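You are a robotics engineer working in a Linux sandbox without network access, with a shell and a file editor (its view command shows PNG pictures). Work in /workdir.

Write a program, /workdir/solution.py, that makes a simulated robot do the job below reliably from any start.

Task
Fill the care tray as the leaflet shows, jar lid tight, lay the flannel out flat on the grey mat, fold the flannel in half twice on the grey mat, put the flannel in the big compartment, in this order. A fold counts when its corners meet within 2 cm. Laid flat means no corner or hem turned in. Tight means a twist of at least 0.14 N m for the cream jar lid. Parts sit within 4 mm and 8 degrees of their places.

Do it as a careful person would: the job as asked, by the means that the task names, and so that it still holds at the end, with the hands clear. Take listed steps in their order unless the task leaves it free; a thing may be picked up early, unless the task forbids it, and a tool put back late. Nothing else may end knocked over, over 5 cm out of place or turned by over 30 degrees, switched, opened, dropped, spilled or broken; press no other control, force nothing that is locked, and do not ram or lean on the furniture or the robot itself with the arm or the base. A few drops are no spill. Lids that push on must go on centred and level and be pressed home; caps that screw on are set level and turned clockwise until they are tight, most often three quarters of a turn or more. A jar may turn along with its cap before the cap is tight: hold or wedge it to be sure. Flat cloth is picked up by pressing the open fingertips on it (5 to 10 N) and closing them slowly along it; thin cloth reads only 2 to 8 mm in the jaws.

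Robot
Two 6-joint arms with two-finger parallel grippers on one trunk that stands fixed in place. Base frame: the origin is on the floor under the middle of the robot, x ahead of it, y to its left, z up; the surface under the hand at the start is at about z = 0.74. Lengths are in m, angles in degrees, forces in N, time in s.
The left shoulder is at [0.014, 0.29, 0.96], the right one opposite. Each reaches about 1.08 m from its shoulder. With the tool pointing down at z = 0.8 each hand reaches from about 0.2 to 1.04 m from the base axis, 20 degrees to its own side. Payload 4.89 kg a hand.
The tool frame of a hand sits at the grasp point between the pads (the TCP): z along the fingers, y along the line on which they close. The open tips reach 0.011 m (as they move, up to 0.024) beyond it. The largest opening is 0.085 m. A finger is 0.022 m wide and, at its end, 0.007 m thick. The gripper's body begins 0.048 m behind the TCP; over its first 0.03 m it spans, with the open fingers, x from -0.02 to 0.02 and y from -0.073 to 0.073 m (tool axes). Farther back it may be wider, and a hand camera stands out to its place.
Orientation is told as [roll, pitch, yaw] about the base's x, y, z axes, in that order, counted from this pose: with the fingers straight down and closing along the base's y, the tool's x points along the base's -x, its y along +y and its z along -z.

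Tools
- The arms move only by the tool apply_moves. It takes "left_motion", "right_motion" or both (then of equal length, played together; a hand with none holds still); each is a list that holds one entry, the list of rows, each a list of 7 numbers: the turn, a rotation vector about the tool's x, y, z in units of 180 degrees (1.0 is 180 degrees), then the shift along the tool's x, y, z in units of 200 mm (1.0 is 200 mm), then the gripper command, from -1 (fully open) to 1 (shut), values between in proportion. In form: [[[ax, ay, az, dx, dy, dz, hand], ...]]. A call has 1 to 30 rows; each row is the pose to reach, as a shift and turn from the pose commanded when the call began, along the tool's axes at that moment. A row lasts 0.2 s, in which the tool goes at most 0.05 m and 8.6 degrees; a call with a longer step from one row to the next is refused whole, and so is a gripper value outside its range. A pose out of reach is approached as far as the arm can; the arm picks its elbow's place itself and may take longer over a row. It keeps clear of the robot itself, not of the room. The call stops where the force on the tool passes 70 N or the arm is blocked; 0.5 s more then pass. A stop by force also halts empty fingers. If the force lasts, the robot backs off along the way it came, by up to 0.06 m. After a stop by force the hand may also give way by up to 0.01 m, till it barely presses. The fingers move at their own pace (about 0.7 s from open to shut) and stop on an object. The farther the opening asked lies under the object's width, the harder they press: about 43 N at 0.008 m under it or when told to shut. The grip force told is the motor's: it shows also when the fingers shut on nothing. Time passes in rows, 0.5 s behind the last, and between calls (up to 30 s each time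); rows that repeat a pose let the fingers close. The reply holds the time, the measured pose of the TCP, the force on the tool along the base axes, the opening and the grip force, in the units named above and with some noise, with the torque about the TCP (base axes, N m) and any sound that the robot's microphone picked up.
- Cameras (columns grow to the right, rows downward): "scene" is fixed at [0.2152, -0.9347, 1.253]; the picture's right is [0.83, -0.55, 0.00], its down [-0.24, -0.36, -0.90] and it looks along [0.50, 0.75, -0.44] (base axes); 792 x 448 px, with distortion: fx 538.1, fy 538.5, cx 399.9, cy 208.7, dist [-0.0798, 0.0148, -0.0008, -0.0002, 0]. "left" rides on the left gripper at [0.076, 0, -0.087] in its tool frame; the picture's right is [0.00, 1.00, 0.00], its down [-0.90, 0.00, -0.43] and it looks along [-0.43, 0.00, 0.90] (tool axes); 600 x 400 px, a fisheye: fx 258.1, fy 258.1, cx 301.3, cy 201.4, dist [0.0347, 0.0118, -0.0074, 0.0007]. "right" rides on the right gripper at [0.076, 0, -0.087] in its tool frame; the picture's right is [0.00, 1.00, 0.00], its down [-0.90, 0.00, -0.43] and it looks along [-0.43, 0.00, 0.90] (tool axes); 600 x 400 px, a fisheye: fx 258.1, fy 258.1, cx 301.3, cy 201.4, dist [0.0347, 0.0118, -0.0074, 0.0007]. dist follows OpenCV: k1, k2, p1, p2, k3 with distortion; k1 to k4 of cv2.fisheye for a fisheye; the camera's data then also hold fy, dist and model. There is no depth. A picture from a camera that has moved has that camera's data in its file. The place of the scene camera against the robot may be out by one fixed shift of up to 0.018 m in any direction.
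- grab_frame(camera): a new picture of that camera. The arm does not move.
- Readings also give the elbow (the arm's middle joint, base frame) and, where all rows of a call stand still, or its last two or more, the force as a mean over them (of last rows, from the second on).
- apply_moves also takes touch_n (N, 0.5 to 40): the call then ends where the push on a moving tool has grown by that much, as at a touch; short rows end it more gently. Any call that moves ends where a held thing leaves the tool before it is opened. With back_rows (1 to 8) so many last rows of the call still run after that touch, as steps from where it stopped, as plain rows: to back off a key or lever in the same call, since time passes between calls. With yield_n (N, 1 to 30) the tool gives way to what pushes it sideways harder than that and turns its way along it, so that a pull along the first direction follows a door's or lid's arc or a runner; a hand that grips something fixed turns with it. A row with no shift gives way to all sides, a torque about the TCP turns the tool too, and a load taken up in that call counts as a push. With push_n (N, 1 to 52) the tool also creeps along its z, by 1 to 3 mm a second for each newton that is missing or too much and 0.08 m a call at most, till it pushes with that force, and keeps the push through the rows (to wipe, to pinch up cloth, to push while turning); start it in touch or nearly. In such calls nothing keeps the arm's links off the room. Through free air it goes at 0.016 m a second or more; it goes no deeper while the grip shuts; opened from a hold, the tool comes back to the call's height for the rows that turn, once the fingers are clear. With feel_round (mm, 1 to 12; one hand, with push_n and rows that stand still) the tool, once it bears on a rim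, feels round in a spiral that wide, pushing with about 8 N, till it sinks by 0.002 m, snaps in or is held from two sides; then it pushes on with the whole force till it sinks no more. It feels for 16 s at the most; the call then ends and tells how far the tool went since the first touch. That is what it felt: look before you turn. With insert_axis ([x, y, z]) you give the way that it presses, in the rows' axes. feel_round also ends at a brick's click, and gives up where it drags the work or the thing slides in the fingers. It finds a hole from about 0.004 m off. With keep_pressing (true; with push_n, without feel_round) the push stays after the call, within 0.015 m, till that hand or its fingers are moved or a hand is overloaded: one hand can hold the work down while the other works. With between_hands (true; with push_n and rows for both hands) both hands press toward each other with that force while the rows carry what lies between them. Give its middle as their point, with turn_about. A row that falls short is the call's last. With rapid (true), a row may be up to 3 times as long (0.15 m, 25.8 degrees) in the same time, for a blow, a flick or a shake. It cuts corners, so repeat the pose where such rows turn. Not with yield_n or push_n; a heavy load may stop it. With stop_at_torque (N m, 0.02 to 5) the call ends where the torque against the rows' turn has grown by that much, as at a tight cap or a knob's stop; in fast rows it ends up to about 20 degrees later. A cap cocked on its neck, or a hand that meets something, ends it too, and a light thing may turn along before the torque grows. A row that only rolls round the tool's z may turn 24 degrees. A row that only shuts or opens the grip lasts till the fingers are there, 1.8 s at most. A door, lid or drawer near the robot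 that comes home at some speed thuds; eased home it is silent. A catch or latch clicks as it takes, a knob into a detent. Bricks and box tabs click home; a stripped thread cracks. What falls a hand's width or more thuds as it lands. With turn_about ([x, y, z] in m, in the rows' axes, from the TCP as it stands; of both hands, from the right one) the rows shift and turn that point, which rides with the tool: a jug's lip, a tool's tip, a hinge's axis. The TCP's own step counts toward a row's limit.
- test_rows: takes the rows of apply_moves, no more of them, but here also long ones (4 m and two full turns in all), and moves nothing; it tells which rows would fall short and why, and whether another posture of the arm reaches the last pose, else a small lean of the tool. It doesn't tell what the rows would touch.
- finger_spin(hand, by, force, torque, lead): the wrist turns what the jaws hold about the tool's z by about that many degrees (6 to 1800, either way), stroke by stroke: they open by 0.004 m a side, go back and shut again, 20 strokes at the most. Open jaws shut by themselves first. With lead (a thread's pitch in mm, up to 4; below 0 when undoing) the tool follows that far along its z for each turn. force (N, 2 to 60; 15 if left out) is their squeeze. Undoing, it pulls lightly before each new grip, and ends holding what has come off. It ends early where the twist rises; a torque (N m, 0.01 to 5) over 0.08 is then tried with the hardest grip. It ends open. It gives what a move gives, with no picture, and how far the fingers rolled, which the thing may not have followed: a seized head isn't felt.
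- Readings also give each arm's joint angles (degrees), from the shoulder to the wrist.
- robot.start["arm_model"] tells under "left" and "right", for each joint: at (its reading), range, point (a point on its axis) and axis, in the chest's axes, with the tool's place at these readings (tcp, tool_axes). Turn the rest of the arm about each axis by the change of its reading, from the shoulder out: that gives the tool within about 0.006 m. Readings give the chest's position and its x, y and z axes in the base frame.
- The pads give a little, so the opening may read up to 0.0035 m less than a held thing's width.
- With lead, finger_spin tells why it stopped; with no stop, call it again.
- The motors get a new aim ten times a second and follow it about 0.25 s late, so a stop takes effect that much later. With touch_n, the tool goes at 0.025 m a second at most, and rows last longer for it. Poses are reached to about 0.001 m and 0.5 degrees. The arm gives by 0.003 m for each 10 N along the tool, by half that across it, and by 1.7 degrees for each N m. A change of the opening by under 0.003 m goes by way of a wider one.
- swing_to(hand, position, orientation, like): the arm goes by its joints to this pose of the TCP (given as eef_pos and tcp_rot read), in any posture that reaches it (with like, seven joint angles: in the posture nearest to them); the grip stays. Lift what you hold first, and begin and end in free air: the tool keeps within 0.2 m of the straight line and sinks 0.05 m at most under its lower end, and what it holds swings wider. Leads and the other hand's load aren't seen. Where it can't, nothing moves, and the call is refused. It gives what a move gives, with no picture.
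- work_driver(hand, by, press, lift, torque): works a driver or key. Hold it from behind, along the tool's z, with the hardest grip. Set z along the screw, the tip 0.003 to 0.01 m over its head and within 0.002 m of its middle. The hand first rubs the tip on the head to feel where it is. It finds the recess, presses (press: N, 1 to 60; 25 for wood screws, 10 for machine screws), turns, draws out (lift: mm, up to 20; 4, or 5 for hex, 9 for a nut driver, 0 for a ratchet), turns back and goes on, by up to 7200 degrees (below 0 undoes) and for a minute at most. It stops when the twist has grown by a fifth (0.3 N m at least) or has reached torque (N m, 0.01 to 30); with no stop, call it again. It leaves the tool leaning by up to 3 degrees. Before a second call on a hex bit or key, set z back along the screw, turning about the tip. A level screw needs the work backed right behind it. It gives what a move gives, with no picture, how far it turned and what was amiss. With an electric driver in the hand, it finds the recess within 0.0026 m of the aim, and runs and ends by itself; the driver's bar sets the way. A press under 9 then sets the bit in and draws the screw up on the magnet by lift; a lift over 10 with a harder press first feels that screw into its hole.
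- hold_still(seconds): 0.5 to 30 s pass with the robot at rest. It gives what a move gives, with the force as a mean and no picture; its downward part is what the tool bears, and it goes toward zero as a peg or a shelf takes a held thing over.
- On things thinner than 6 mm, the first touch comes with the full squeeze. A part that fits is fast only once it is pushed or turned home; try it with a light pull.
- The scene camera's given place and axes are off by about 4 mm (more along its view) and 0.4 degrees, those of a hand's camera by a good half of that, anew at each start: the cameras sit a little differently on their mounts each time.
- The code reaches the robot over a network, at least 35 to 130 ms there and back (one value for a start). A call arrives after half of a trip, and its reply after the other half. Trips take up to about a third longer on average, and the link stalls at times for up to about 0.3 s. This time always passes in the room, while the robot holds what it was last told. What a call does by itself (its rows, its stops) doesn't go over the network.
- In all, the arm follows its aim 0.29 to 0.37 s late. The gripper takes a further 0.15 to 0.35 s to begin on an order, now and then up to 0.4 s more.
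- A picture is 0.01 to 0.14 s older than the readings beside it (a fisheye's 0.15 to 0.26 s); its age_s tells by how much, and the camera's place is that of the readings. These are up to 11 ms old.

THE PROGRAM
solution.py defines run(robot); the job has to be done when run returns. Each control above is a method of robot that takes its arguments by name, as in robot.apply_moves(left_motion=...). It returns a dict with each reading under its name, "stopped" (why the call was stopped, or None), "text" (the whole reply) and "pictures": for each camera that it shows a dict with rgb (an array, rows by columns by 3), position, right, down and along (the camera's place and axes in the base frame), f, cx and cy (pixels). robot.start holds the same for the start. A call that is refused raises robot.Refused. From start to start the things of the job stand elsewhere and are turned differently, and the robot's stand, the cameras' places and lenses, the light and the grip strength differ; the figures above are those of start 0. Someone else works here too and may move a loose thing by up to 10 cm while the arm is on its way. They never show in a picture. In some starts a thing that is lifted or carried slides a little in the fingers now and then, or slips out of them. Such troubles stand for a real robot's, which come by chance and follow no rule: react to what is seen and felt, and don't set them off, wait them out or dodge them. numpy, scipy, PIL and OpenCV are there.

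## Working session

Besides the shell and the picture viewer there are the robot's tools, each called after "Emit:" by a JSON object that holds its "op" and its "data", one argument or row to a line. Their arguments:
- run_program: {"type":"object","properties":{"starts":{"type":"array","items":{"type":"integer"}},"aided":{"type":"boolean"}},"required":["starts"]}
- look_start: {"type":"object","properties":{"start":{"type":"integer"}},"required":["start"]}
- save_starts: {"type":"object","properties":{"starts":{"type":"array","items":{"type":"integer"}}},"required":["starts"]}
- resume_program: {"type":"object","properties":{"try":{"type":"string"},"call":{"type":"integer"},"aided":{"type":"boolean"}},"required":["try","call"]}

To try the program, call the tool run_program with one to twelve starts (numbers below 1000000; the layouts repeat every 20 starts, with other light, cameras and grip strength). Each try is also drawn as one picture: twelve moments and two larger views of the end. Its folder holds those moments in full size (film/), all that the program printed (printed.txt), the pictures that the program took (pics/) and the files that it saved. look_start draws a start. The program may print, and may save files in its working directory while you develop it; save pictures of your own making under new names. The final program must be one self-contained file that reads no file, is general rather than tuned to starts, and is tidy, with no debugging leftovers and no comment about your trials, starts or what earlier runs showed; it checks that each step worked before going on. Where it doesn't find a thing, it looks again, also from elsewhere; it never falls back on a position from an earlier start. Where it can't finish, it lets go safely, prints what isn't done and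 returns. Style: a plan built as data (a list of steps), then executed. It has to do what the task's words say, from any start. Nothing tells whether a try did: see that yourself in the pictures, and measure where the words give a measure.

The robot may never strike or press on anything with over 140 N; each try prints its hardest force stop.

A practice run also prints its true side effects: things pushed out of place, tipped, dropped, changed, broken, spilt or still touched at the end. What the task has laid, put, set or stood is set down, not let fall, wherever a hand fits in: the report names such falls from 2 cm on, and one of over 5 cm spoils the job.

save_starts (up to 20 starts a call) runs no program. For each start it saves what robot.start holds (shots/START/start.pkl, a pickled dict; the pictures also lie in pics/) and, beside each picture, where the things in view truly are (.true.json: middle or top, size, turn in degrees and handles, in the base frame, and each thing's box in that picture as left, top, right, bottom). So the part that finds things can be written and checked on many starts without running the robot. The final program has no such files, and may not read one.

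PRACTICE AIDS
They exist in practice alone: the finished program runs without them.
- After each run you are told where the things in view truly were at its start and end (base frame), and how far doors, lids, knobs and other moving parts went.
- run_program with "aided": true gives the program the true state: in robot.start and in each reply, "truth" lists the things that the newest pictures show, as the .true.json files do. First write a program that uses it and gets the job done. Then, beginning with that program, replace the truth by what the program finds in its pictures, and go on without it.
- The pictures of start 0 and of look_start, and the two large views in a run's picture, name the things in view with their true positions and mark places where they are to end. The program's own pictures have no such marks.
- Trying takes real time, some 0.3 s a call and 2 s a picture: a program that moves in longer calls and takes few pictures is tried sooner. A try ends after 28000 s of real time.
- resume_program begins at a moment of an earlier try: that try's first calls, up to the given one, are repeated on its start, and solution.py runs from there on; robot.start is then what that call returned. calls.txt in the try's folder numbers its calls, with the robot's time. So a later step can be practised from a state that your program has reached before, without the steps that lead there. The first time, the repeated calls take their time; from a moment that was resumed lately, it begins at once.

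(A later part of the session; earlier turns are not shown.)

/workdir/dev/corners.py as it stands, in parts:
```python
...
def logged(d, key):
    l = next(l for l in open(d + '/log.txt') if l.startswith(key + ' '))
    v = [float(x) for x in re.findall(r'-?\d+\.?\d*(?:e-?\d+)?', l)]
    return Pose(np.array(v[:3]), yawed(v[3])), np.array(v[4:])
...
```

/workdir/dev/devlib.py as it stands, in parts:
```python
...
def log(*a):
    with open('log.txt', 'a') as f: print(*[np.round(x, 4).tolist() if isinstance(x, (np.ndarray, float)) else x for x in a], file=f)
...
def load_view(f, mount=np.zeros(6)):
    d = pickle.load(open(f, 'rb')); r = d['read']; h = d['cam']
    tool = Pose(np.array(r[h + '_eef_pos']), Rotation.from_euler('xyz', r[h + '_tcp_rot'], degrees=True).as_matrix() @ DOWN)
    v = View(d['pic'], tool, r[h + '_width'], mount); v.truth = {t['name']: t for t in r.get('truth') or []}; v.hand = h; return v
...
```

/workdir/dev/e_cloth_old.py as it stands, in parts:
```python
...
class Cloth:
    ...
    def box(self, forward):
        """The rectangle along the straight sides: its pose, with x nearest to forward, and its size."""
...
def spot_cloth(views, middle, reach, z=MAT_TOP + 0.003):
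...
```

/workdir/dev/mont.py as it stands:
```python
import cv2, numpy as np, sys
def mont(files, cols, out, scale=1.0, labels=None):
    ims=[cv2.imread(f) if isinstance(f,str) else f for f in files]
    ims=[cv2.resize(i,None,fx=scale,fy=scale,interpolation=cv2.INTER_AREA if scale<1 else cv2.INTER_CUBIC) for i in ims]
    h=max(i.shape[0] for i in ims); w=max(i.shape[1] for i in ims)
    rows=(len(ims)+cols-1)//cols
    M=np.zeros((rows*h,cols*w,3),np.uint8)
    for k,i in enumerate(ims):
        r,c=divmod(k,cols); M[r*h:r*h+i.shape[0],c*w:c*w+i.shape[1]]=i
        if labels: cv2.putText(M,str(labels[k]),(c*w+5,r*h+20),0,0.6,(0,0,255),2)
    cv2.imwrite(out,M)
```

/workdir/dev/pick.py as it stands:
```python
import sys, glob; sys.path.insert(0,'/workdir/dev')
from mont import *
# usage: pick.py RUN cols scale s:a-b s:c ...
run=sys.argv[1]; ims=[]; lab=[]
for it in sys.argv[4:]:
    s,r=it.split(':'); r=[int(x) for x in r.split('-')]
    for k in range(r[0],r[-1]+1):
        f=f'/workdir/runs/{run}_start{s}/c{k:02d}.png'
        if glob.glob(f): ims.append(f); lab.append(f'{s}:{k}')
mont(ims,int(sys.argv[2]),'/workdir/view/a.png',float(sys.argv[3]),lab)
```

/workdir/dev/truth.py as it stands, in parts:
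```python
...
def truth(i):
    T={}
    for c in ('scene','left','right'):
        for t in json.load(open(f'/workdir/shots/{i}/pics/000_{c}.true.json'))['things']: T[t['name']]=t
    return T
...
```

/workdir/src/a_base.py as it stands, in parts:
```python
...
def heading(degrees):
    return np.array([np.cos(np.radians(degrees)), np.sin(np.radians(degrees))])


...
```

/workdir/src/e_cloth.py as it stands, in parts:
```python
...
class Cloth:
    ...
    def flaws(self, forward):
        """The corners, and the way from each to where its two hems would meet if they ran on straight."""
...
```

View /workdir/view/a.png

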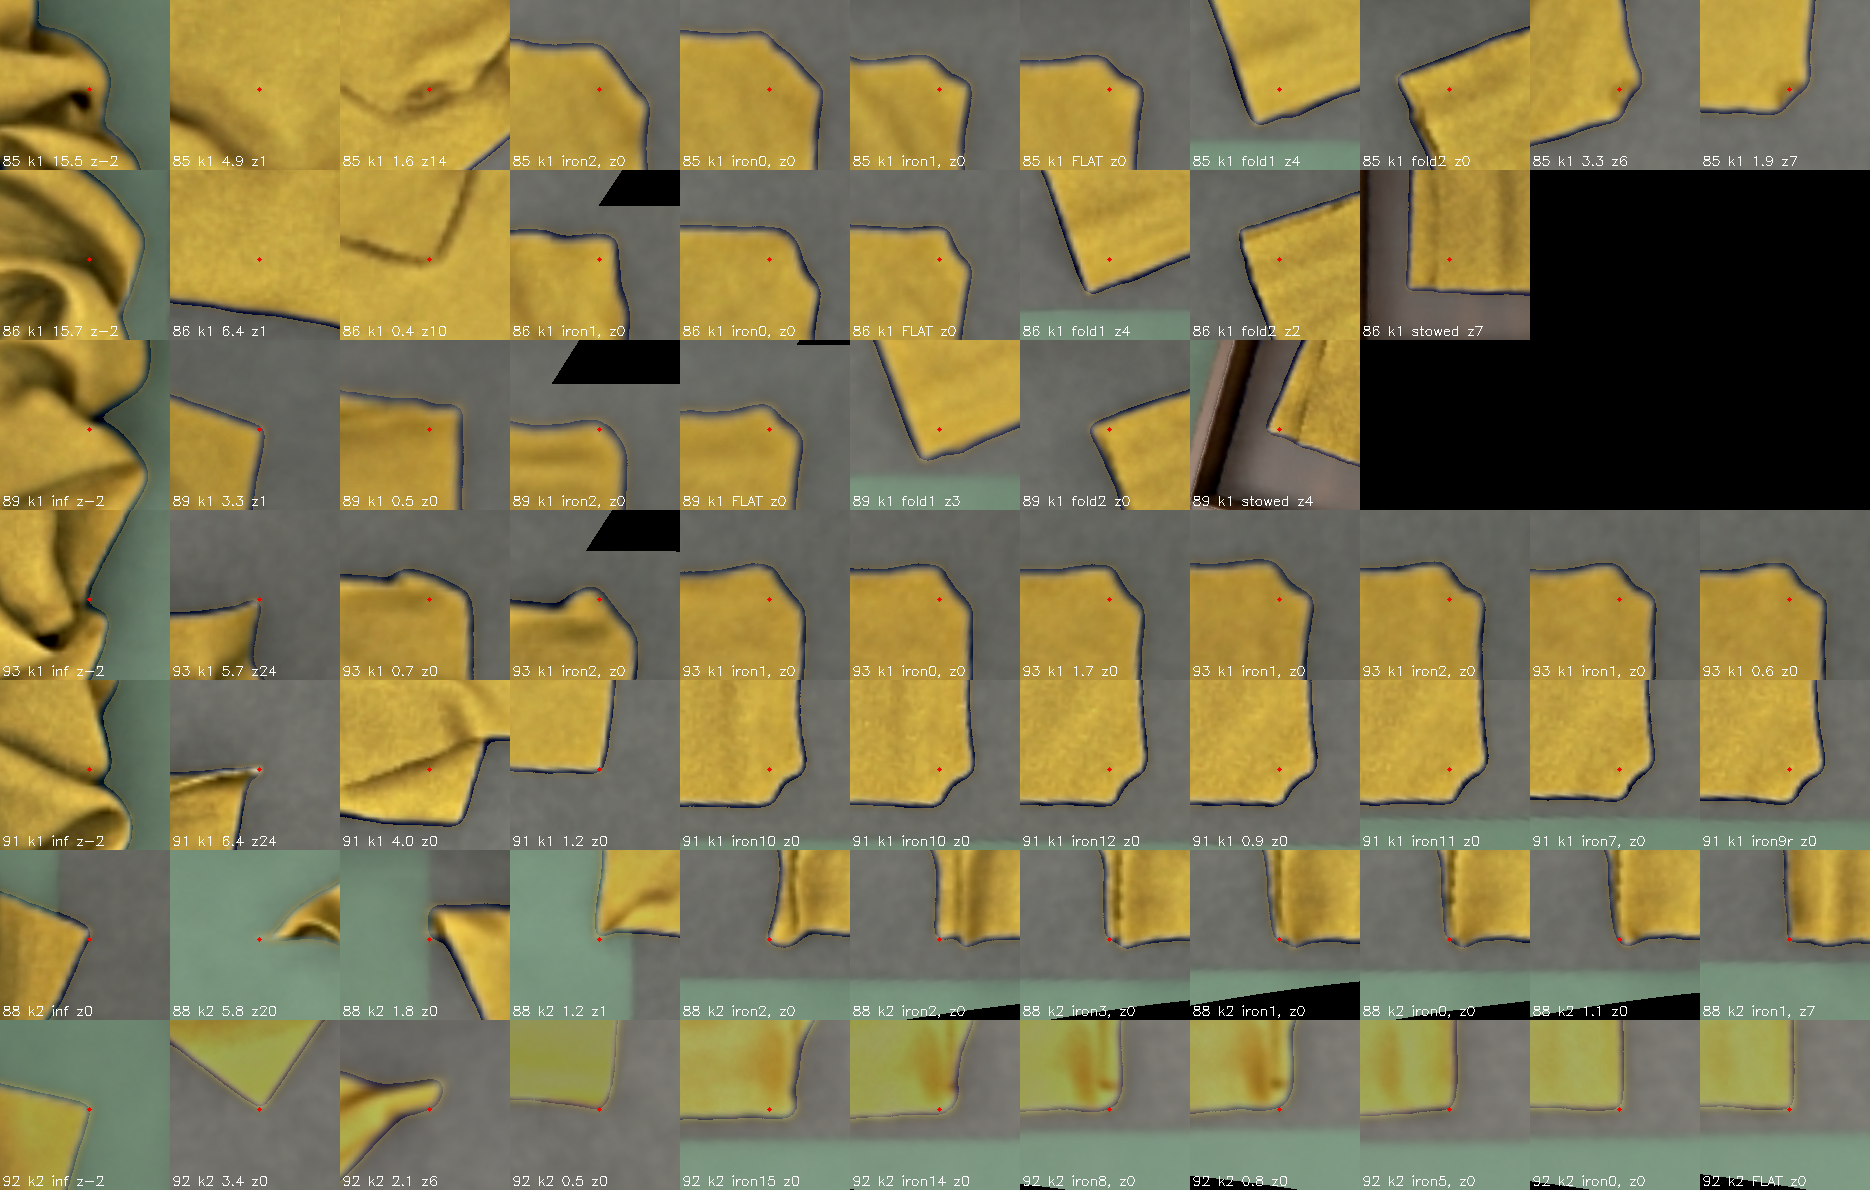

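```bash
cd /workdir && grep -n "Nip(tip" dev/e_cloth_0*.py dev/e_cloth_old.py | cut -c1-220; cat > dev/an8.py <<'EOF'
import sys, os; sys.path.insert(0,'/workdir/dev')
from corners import *
rows=[]
for run in sys.argv[1:]:
  for d in sorted(glob.glob(f'/workdir/runs/{run}_start*')):
    for l in open(d+'/log.txt'):
        w=l.split()
        if w and w[0]=='SHOW' and w[2].startswith(('iron','FLAT')):
            mat,me=logged(d,'mat'); v=load_view(d+'/p%03d.pkl'%int(w[1]),me)
            if v.hand=='right': continue
            cl=spot_cloth([v],mat.xy,0.3); T=np.array(v.truth['flannel']['own_corners']); box,size=cl.box(0); C,F=cl.flaws(0); out=[]
            for k,c in enumerate(C):
                o=heading(box.yaw+(-135,135,45,-45)[k]); j=np.linalg.norm(T[:,:2]-c,axis=1).argmin(); t=T[j]
                depth=(c-cl.points)@o
                b=(depth<0.008).sum()*cl.chart.cell**2/0.016-0.004     # mean half-width excess
                ins=(c-t[:2])@o
                out.append('k%d in%3.0f z%2.0f b%4.1f f%4.1f'%(j,ins*1e3,(t[2]-.743)*1e3,b*1e3,np.linalg.norm(F[k])*1e3)); rows.append((ins*1e3,(t[2]-.743)*1e3,b*1e3,np.linalg.norm(F[k])*1e3,j))
            if w[2]=='FLAT': print(d[14:],w[2][:4],' | '.join(out))
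R=np.array(rows); np.save('/tmp/an8.npy',R)
for name,m in (('clean',(R[:,0]<3.5)&(R[:,1]<5)),('flap',(R[:,0]>=3.5)&(R[:,1]<5)),('raised',R[:,1]>=5)):
    print(name,m.sum(),np.bincount(R[m,4].astype(int)),'b',np.round(np.percentile(R[m,2],[0,5,25,50,75,95,99,100]),1),'f',np.round(np.percentile(R[m,3],[0,5,25,50,75,95,100]),1))
EOF
python3 dev/an8.py 052 053
```

```text
dev/e_cloth_030.py:264:    if not pinch(job, {hand: Nip(tip.xy + 0.016 * tip.inward, across(tip.inward), 0.034)}):
dev/e_cloth_030.py:282:        nips[hand] = Nip(hem + 0.013 * inward, sideways, 0.032, 0.5) if neat else Nip(tip.xy + 0.016 * tip.inward, inward, 0.034)
dev/e_cloth_032.py:302:    if not pinch(job, {hand: Nip(tip.xy + 0.016 * tip.inward, across(tip.inward), 0.034)}):
dev/e_cloth_032.py:321:        nips[hand] = Nip(hem + 0.013 * inward, sideways, 0.032, 0.5) if neat else Nip(tip.xy + 0.016 * tip.inward, inward, 0.034)
dev/e_cloth_034.py:315:    nips = {hand: Nip(tip.xy + 0.027 * tip.inward, -SIDE[hand] * heading(yaw + 90), 0.032, 0.5, yaw=yaw)}
dev/e_cloth_034.py:337:            nips[hand] = Nip(tip.xy + 0.016 * tip.inward, inward, 0.034)
dev/e_cloth_034.py:339:            nips[hand] = Nip(tip.xy + 0.027 * unit(tip.inward + 0.3 * sideways), unit(tip.inward + sideways), 0.032, 0.5)
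dev/e_cloth_051.py:371:    pinch(job, {hand: Nip(tip.xy + bite * tip.inward, across(tip.inward), 0.034)})
dev/e_cloth_051.py:389:        nips[hand] = Nip(hem + 0.013 * inward, sideways, 0.032, 0.5) if neat else Nip(tip.xy + 0.016 * tip.inward, inward, 0.034)
dev/e_cloth_052.py:377:    pinch(job, {hand: Nip(tip.xy + bite * tip.inward, across(tip.inward), 0.034)})
dev/e_cloth_052.py:395:        nips[hand] = Nip(hem + 0.013 * inward, sideways, 0.032, 0.5) if neat else Nip(tip.xy + 0.016 * tip.inward, inward, 0.034)
dev/e_cloth_old.py:173:    if not pinch(job, {"left": Nip(tip.xy + 0.016 * tip.inward, across(tip.inward), 0.034)}, {"left": 0}):
dev/e_cloth_old.py:236:            nips[hand] = Nip(tip.xy + 0.016 * tip.inward, inward, 0.034)
dev/e_cloth_old.py:243:            nips[hand] = Nip(tip.xy + P["diag"] * diagonal, across(diagonal), P["open"])
052_start102 FLAT k0 in -3 z 0 b 2.9 f 0.2 | k1 in -2 z 1 b 2.5 f 1.0 | k2 in  1 z 6 b 1.9 f 4.6 | k3 in  3 z 9 b 2.3 f 2.1
052_start105 FLAT k3 in  0 z 7 b 3.6 f 6.7 | k0 in -3 z 1 b 2.9 f 1.4 | k1 in  1 z 7 b 2.4 f 3.3 | k2 in  2 z11 b 0.4 f 3.5
052_start108 FLAT k3 in -2 z 0 b 7.1 f 5.9 | k2 in -1 z 2 b 2.4 f 3.0 | k1 in 10 z14 b 4.5 f 4.6 | k0 in -2 z 1 b 2.9 f 1.5
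052_start114 FLAT k1 in -4 z 1 b 2.4 f 2.4 | k2 in -3 z 1 b 3.4 f 4.3 | k3 in  8 z12 b 2.2 f 5.8 | k0 in  3 z 0 b 9.6 f 5.0
052_start117 FLAT k0 in -5 z 0 b 3.3 f 3.6 | k3 in -1 z 2 b 2.2 f 1.3 | k2 in  1 z 4 b 2.9 f 4.4 | k1 in -1 z 0 b 2.9 f 6.4
052_start81 FLAT k3 in -3 z 0 b 3.9 f 3.8 | k0 in -2 z 1 b 3.6 f 3.1 | k1 in -1 z 2 b 4.3 f 5.3 | k2 in  2 z10 b 1.9 f 1.4
052_start83 FLAT k1 in -4 z 1 b 3.1 f 2.5 | k0 in -3 z 0 b 3.2 f 2.6 | k3 in  0 z 1 b 3.2 f 2.3 | k2 in  3 z11 b 1.2 f 0.3
052_start84 FLAT k2 in -3 z 0 b 3.3 f 3.3 | k3 in -1 z 7 b 1.6 f 2.3 | k0 in -1 z 2 b 2.9 f 3.8 | k1 in -1 z 0 b 4.6 f 5.3
052_start87 FLAT k3 in -5 z 1 b 3.2 f 3.7 | k0 in -3 z 0 b 3.0 f 2.1 | k1 in  7 z12 b 2.1 f 3.6 | k2 in  2 z11 b 3.2 f 6.0
052_start99 FLAT k2 in -4 z 0 b 3.1 f 4.3 | k1 in  7 z 0 b 9.2 f 7.0 | k0 in -0 z 2 b 3.0 f 1.7 | k3 in -2 z 2 b 3.4 f 4.1
053_start80 FLAT k0 in -5 z 0 b 2.9 f 1.5 | k1 in -3 z 0 b 2.9 f 2.4 | k2 in -0 z 1 b 2.5 f 0.5 | k3 in -2 z 0 b 2.4 f 1.7
053_start82 FLAT k0 in -3 z 0 b 2.6 f 0.8 | k3 in -0 z 5 b 2.2 f 0.5 | k2 in -2 z 2 b 2.1 f 0.8 | k1 in -3 z 0 b 2.8 f 1.5
053_start85 FLAT k2 in -4 z 1 b 2.4 f 0.4 | k3 in -2 z 1 b 2.4 f 0.7 | k0 in -1 z 0 b 2.8 f 0.5 | k1 in  7 z 0 b 8.7 f 6.0
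053_start86 FLAT k2 in -4 z 0 b 2.3 f 2.2 | k3 in -4 z 0 b 2.5 f 1.0 | k0 in -3 z 0 b 3.7 f 3.1 | k1 in  7 z 0 b 7.2 f 6.4
053_start88 FLAT k1 in -4 z 2 b 2.6 f 1.6 | k2 in -2 z 3 b 2.5 f 0.4 | k3 in  0 z 3 b 2.9 f 1.3 | k0 in -1 z 3 b 2.4 f 1.4
053_start89 FLAT k0 in -3 z 0 b 2.6 f 2.1 | k3 in -3 z 0 b 2.6 f 3.0 | k2 in -2 z 2 b 3.0 f 2.8 | k1 in  5 z 0 b 8.3 f 4.2
053_start92 FLAT k2 in -5 z 0 b 2.4 f 0.5 | k1 in -1 z 5 b 4.6 f 5.0 | k0 in -0 z 3 b 2.9 f 0.4 | k3 in -0 z 4 b 2.4 f 1.5
053_start96 FLAT k2 in -4 z 0 b 2.3 f 1.0 | k1 in -1 z 3 b 2.6 f 1.7 | k0 in -1 z 2 b 2.4 f 1.4 | k3 in -3 z 0 b 3.1 f 1.1
053_start98 FLAT k1 in -3 z 0 b 2.5 f 1.3 | k2 in -3 z 0 b 3.0 f 1.7 | k3 in  6 z 0 b 1.4 f 5.7 | k0 in -0 z 3 b 1.6 f 1.9
clean 192 [59 34 58 41] b [ 1.2  2.2  2.4  2.9  3.2  4.6  9.3 10.4] f [ 0.   0.6  1.5  2.6  3.8  7.9 14.2]
flap 34 [ 0 28  1  5] b [ 1.4  1.9  8.   9.2  9.9 11.9 14.9 15.9] f [ 4.2  5.5  7.6  9.1 11.  13.7 15.4]
raised 58 [12  9 12 25] b [ 0.4  1.1  1.9  2.3  2.7  4.5  7.9 11. ] f [ 0.3  0.6  1.8  3.2  4.9 11.2 20. ]
```

```bash
cd /workdir && cat dev/an6.py; cat > dev/an9.py <<'EOF'
import sys, glob, re, numpy as np
for r in sys.argv[1:]:
  for d in sorted(glob.glob(f'/workdir/runs/{r}_start*')):
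    for l in open(d+'/log.txt'):
        if l.startswith(('LOC fold2','LOC stowed')):
            tag=l.split()[1]; a=np.array(eval(l[l.index('[['):l.index(']]')+2])); 
            if tag=='fold2': o=np.argsort(a[:,2])
            a=a[o]; g=np.linalg.norm(a[:,None]-a[None],axis=-1).max(); g2=np.linalg.norm((a[:,None]-a[None])[...,:2],axis=-1).max(); b=a[:3]; g3=np.linalg.norm(b[:,None]-b[None],axis=-1).max()
            print(d[14:].replace('_start',':').ljust(8),tag.ljust(6),'along',*['%3d'%x for x in a[:,0]],' lat',*['%3d'%x for x in a[:,1]],' z',*['%2d'%x for x in a[:,2]-a[:,2].min()],' gap %d flat %d low3 %d'%(g,g2,g3))
EOF
python3 dev/an9.py 04[4-9] 05[0-3] | grep -B1 stowed | grep -v '^--' | tail -64; python3 dev/pick.py 053 6 0.8 95:0-11; grep -n "MISSED" -B4 runs/053_start95/log.txt | cut -c1-330
```

```text
import sys, glob, re, numpy as np
def nums(s): return np.array([float(x) for x in re.findall(r'-?\d+\.?\d*(?:e-?\d+)?', s)])
def FL(l): return nums(l.split('FL [')[1].split('open')[0]).reshape(4,3)
for d in sorted(sum((glob.glob('/workdir/runs/%s_start*'%r) for r in sys.argv[1:]),[])):
    L=open(d+'/log.txt').read().split('\n')
    for i,l in enumerate(L):
        if l.startswith('SHOW') and ' stowed ' in l:
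            js=[k for k in range(i) if 'push_n' in L[k] and ' r [' in L[k] and float(re.search(r' w([\d.]+)',L[k]).group(1))<0.011]
            if not js: continue
            j=js[-1]; ks=[k for k in range(j) if ' pic ' in L[k] and 'FL [' in L[k]]
            if not ks: continue
            T0=FL(L[ks[-1]]); T1=FL(l); m=re.search(r' r \[(.*?)\] \[(.*?)\] F\[(.*?)\] w([\d.]+)',L[j]); y0=nums(m.group(2))[2]
            e=[k for k in range(j,i) if ' r [' in L[k] and 'w0.00' in L[k]][-1]; y1=nums(re.search(r' r \[(.*?)\] \[(.*?)\]',L[e]).group(2))[2]
            def loc(T,y):
                u=np.array([np.cos(np.radians(y+90)),np.sin(np.radians(y+90)),0]); v=np.array([-u[1],u[0],0]); c=T-T.mean(0); return np.c_[c@u,c@v,c[:,2]]*1e3
            A,B=loc(T0,y0),loc(T1,y1); o=np.argsort(A[:,2]+B[:,2]); g=lambda X:np.linalg.norm(X[:,None]-X[None],axis=-1).max()
            V=[x for x in L[:i] if x.startswith('VARIANT')]
            print(d[14:].replace('_start',':').ljust(8),'w %.1f'%(float(m.group(4))*1e3),'gap %3d->%3d'%(g(A),g(B)),'d_along',' '.join('%4.0f'%x for x in (B-A)[o,0]),' d_lat',' '.join('%4.0f'%x for x in (B-A)[o,1]),' z',' '.join('%3.0f'%x for x in B[o,2]-B[:,2].min()),V[-1][8:70] if V else '')
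046:102  fold2  along  -6  -1   4   3  lat   4   2   2  -7  z  0  2  3  7  gap 15 flat 14 low3 10
046:102  stowed along -27  33  42 -47  lat  21 -31 -22  32  z  2  0 17  3  gap 105 flat 104 low3 82
046:117  fold2  along  14  -9  -5   0  lat  -1 -16   9   7  z  0  3  3  7  gap 27 flat 27 low3 27
046:117  stowed along  15   1  -4 -13  lat  -3 -12   2  13  z  0  4 13 10  gap 33 flat 32 low3 23
046:87   fold2  along   8 -13  10  -5  lat  -3   7  -2  -3  z  0  0  2  5  gap 24 flat 24 low3 24
046:87   stowed along   6  -7   8  -7  lat  -1   5  -2  -2  z  1  0  6  6  gap 17 flat 16 low3 17
047:105  fold2  along   4  -5   2  -2  lat  -9   2   3   4  z  0  0  4  9  gap 16 flat 14 low3 14
047:105  stowed along   3   0   4  -7  lat  -4   3  -1   2  z  1  0  5  9  gap 14 flat 11 low3 7
047:108  fold2  along  16  -5  -4  -7  lat  -3   4   0   0  z  0  2  4  6  gap 23 flat 23 low3 22
047:108  stowed along  17  -3  -5  -9  lat  -2   4  -2   0  z  1  0  2  5  gap 26 flat 26 low3 22
047:114  fold2  along -17   1   4  12  lat   8   7   8 -22  z  0  1  4  8  gap 42 flat 41 low3 21
047:114  stowed along -13   5   8  -1  lat   9   6   5 -20  z  0  1  6 11  gap 33 flat 31 low3 22
047:81   fold2  along   2   7   4 -13  lat  -1 -12   6   7  z  0  0  4 12  gap 30 flat 27 low3 18
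047:81   stowed along   0   9   5 -13  lat   2  -3   0   2  z  0  0  6 15  gap 27 flat 22 low3 10
047:87   fold2  along   4   7  -2  -9  lat  -8   5  12  -9  z  0  6  8 11  gap 22 flat 22 low3 22
047:87   stowed along   3  10  -1 -11  lat   3   3   7 -13  z  0  8 11  8  gap 26 flat 26 low3 12
047:94   fold2  along  14  -6  -5  -3  lat  -6   5   2  -1  z  0  0  4 11  gap 22 flat 22 low3 22
047:94   stowed along  16   7 -13 -10  lat  -4  -2   3   2  z  1  0  1  9  gap 29 flat 29 low3 29
047:99   fold2  along  -7  15   0  -9  lat   5  -6  -3   4  z  0  0  1  6  gap 26 flat 26 low3 24
047:99   stowed along  -7  12  -2  -3  lat   7  -6  -2   1  z  0  4  5  5  gap 23 flat 23 low3 23
052:102  fold2  along -10  21  -4  -6  lat   2  -9   2   5  z  0  2  9  9  gap 32 flat 32 low3 32
052:102  stowed along  -7  17 -11   1  lat   2  -8   4   3  z  0  6 10  8  gap 30 flat 30 low3 30
052:105  fold2  along  -6  14  -8  -1  lat  11 -11  -7   7  z  0  0  0 11  gap 29 flat 29 low3 29
052:105  stowed along  -6  11   4  -8  lat   8  -7  -8   7  z  1  7  0 11  gap 23 flat 23 low3 23
052:114  fold2  along   8 -28  17   3  lat   1   9  -1 -10  z  0  0  3  9  gap 46 flat 46 low3 46
052:114  stowed along   6 -13  11  -4  lat   5   2  -2  -5  z  0  0  5 16  gap 24 flat 24 low3 24
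052:117  fold2  along  -7   3   5  -1  lat   3  -3  -1   1  z  0  0  7 12  gap 14 flat 12 low3 14
052:117  stowed along -47  49  41 -43  lat  49 -74   0  26  z  4  0  0 10  gap 156 flat 156 low3 156
052:81   fold2  along -10   3   4   2  lat   2   0   0  -2  z  0  2  4  7  gap 14 flat 14 low3 14
052:81   stowed along  -4   3   2  -1  lat  -1   1  -1   1  z  0  5  6 10  gap 10 flat 7 low3 8
052:83   fold2  along  -7   2   4   1  lat   2   1  -1  -2  z  0  5  6  8  gap 12 flat 11 low3 12
052:83   stowed along  -7   6  10  -9  lat   3  -1  -6   4  z  0 11 12 11  gap 22 flat 21 low3 22
052:84   fold2  along   2  -8   5   1  lat   0   4   0  -4  z  0  0  5 13  gap 17 flat 13 low3 14
052:84   stowed along   0  -5   7  -2  lat   4   7  -4  -7  z  1  0  6 18  gap 23 flat 16 low3 17
052:87   fold2  along  -9   3   3   3  lat  15  -6 -12   3  z  0  4 10 13  gap 31 flat 29 low3 31
052:87   stowed along   3   4  -8   2  lat  12 -14  -5   6  z  0  5  7 14  gap 26 flat 26 low3 26
052:99   fold2  along   3  -8   4   0  lat  -1   5   1  -5  z  0  0  1  5  gap 13 flat 12 low3 12
052:99   stowed along   3  -1   5  -7  lat   2   6   1  -9  z  4  0  5  7  gap 17 flat 16 low3 9
053:80   fold2  along  -8   3   5   0  lat   5  -6   0   0  z  0  0  2  5  gap 15 flat 15 low3 15
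053:80   stowed along  -3   2   3  -1  lat   2  -4   1   1  z  0  0  4  7  gap 9 flat 7 low3 7
053:82   fold2  along  -6   2   3   0  lat   4  -2   2  -4  z  0  1  4 12  gap 15 flat 10 low3 10
053:82   stowed along   0   1   2  -3  lat   8   3   5 -16  z  0  2  6 10  gap 26 flat 24 low3 7
053:86   fold2  along  -5  -6   9   3  lat   5  -9   2   3  z  0  2  5  8  gap 18 flat 18 low3 18
053:86   stowed along   4  -7   7  -4  lat   3  -9   3   3  z  0  3  9  9  gap 19 flat 18 low3 19
053:89   fold2  along  -7   2   3   1  lat   3  -4   2  -1  z  0  0  5  9  gap 12 flat 11 low3 11
053:89   stowed along  -2   4   6  -8  lat   1  -2   1   1  z  0  0  6  7  gap 14 flat 14 low3 10
053:96   fold2  along   3  -6   6  -3  lat  -3  -2   3   2  z  0  0  5 11  gap 13 flat 13 low3 13
053:96   stowed along   5  -1   7 -10  lat  -1   0   0   1  z  0  0  5 11  gap 18 flat 17 low3 9
053:98   fold2  along  -7   4   2   2  lat   4   3  -5  -1  z  0  1 13 18  gap 20 flat 12 low3 18
053:98   stowed along  -3   1   3   0  lat   5  10 -13  -3  z  0  2 18 25  gap 28 flat 23 low3 28
112-#97 apply t=252 {'push_n': 8} l [0.788, 0.2425, 0.7677] [0.3, -0.4, 2.9] F[-0.5, 4.8, 8.5] w0.0029 r [0.7826, 0.0764, 0.7677] [-0.5, -0.4, 3.0] F[-0.3, -4.7, 7.4] w0.0022
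113-#98 apply t=256  l [0.5486, 0.3836, 1.0488] [-0.5, -0.2, -45.2] F[-0.5, -0.8, -0.2] w0.0029 r [0.4344, 0.2824, 1.0487] [0.3, 0.6, -44.6] F[0.4, -0.2, -0.1] w0.0022 right hand out of reach, approached as far as the arm can: row 15 (row 15: the arm would meet the other arm; short by 0.005 m and 1.0 degrees)
114-#99 apply t=258 {'touch_n': 2.5} l [0.5561, 0.3892, 1.0492] [-0.7, -0.1, -45.2] F[-0.8, -0.3, 0.4] w0.0029 r [0.4267, 0.2761, 1.0502] [0.5, 0.6, -44.7] F[0.2, 1.2, -0.2] w0.0022 stopped in row 8 (left hand): touch
115-#100 apply t=260  l [0.5518, 0.3872, 1.0223] [0.4, 0.1, -45.6] F[0.1, 0.3, 0.2] w0.0029 r [0.4254, 0.2788, 1.0268] [-0.4, -0.3, -45.3] F[-0.2, -0.2, -0.4] w0.0022 right hand out of reach, approached as far as the arm can: row 1 (row 1: the arm would meet the other arm; short by 0.003 m and 0.0 degrees)
116:MISSED the left hand fell short
--
162-#141 apply t=373  l [0.791, 0.3739, 0.7664] [0.6, 0.1, -125.0] F[-0.4, -0.1, -0.4] w0.0340 r [0.6747, 0.2012, 0.7679] [-0.2, 0.1, 54.7] F[-0.5, -0.6, 2.0] w0.0340
163-#142 apply t=379 {'push_n': 8} l [0.7907, 0.3733, 0.7644] [0.0, 0.1, -125.1] F[-0.5, 0.3, 6.9] w0.0033 r [0.6756, 0.2009, 0.7689] [-0.2, -0.4, 54.9] F[2.0, 0.1, 8.1] w0.0000
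164-AGAIN ['right']
165-#143 apply t=380  r [0.6738, 0.2014, 0.7824] [0.0, -0.2, 54.9] F[0.5, 0.3, -0.4] w0.0000 stopped in row 2 (right hand): the held thing left the tool; the commanded pose is now the measured one
166:MISSED stopped in row 2 (right hand): the held thing left the tool; the commanded pose is now the measured one
```

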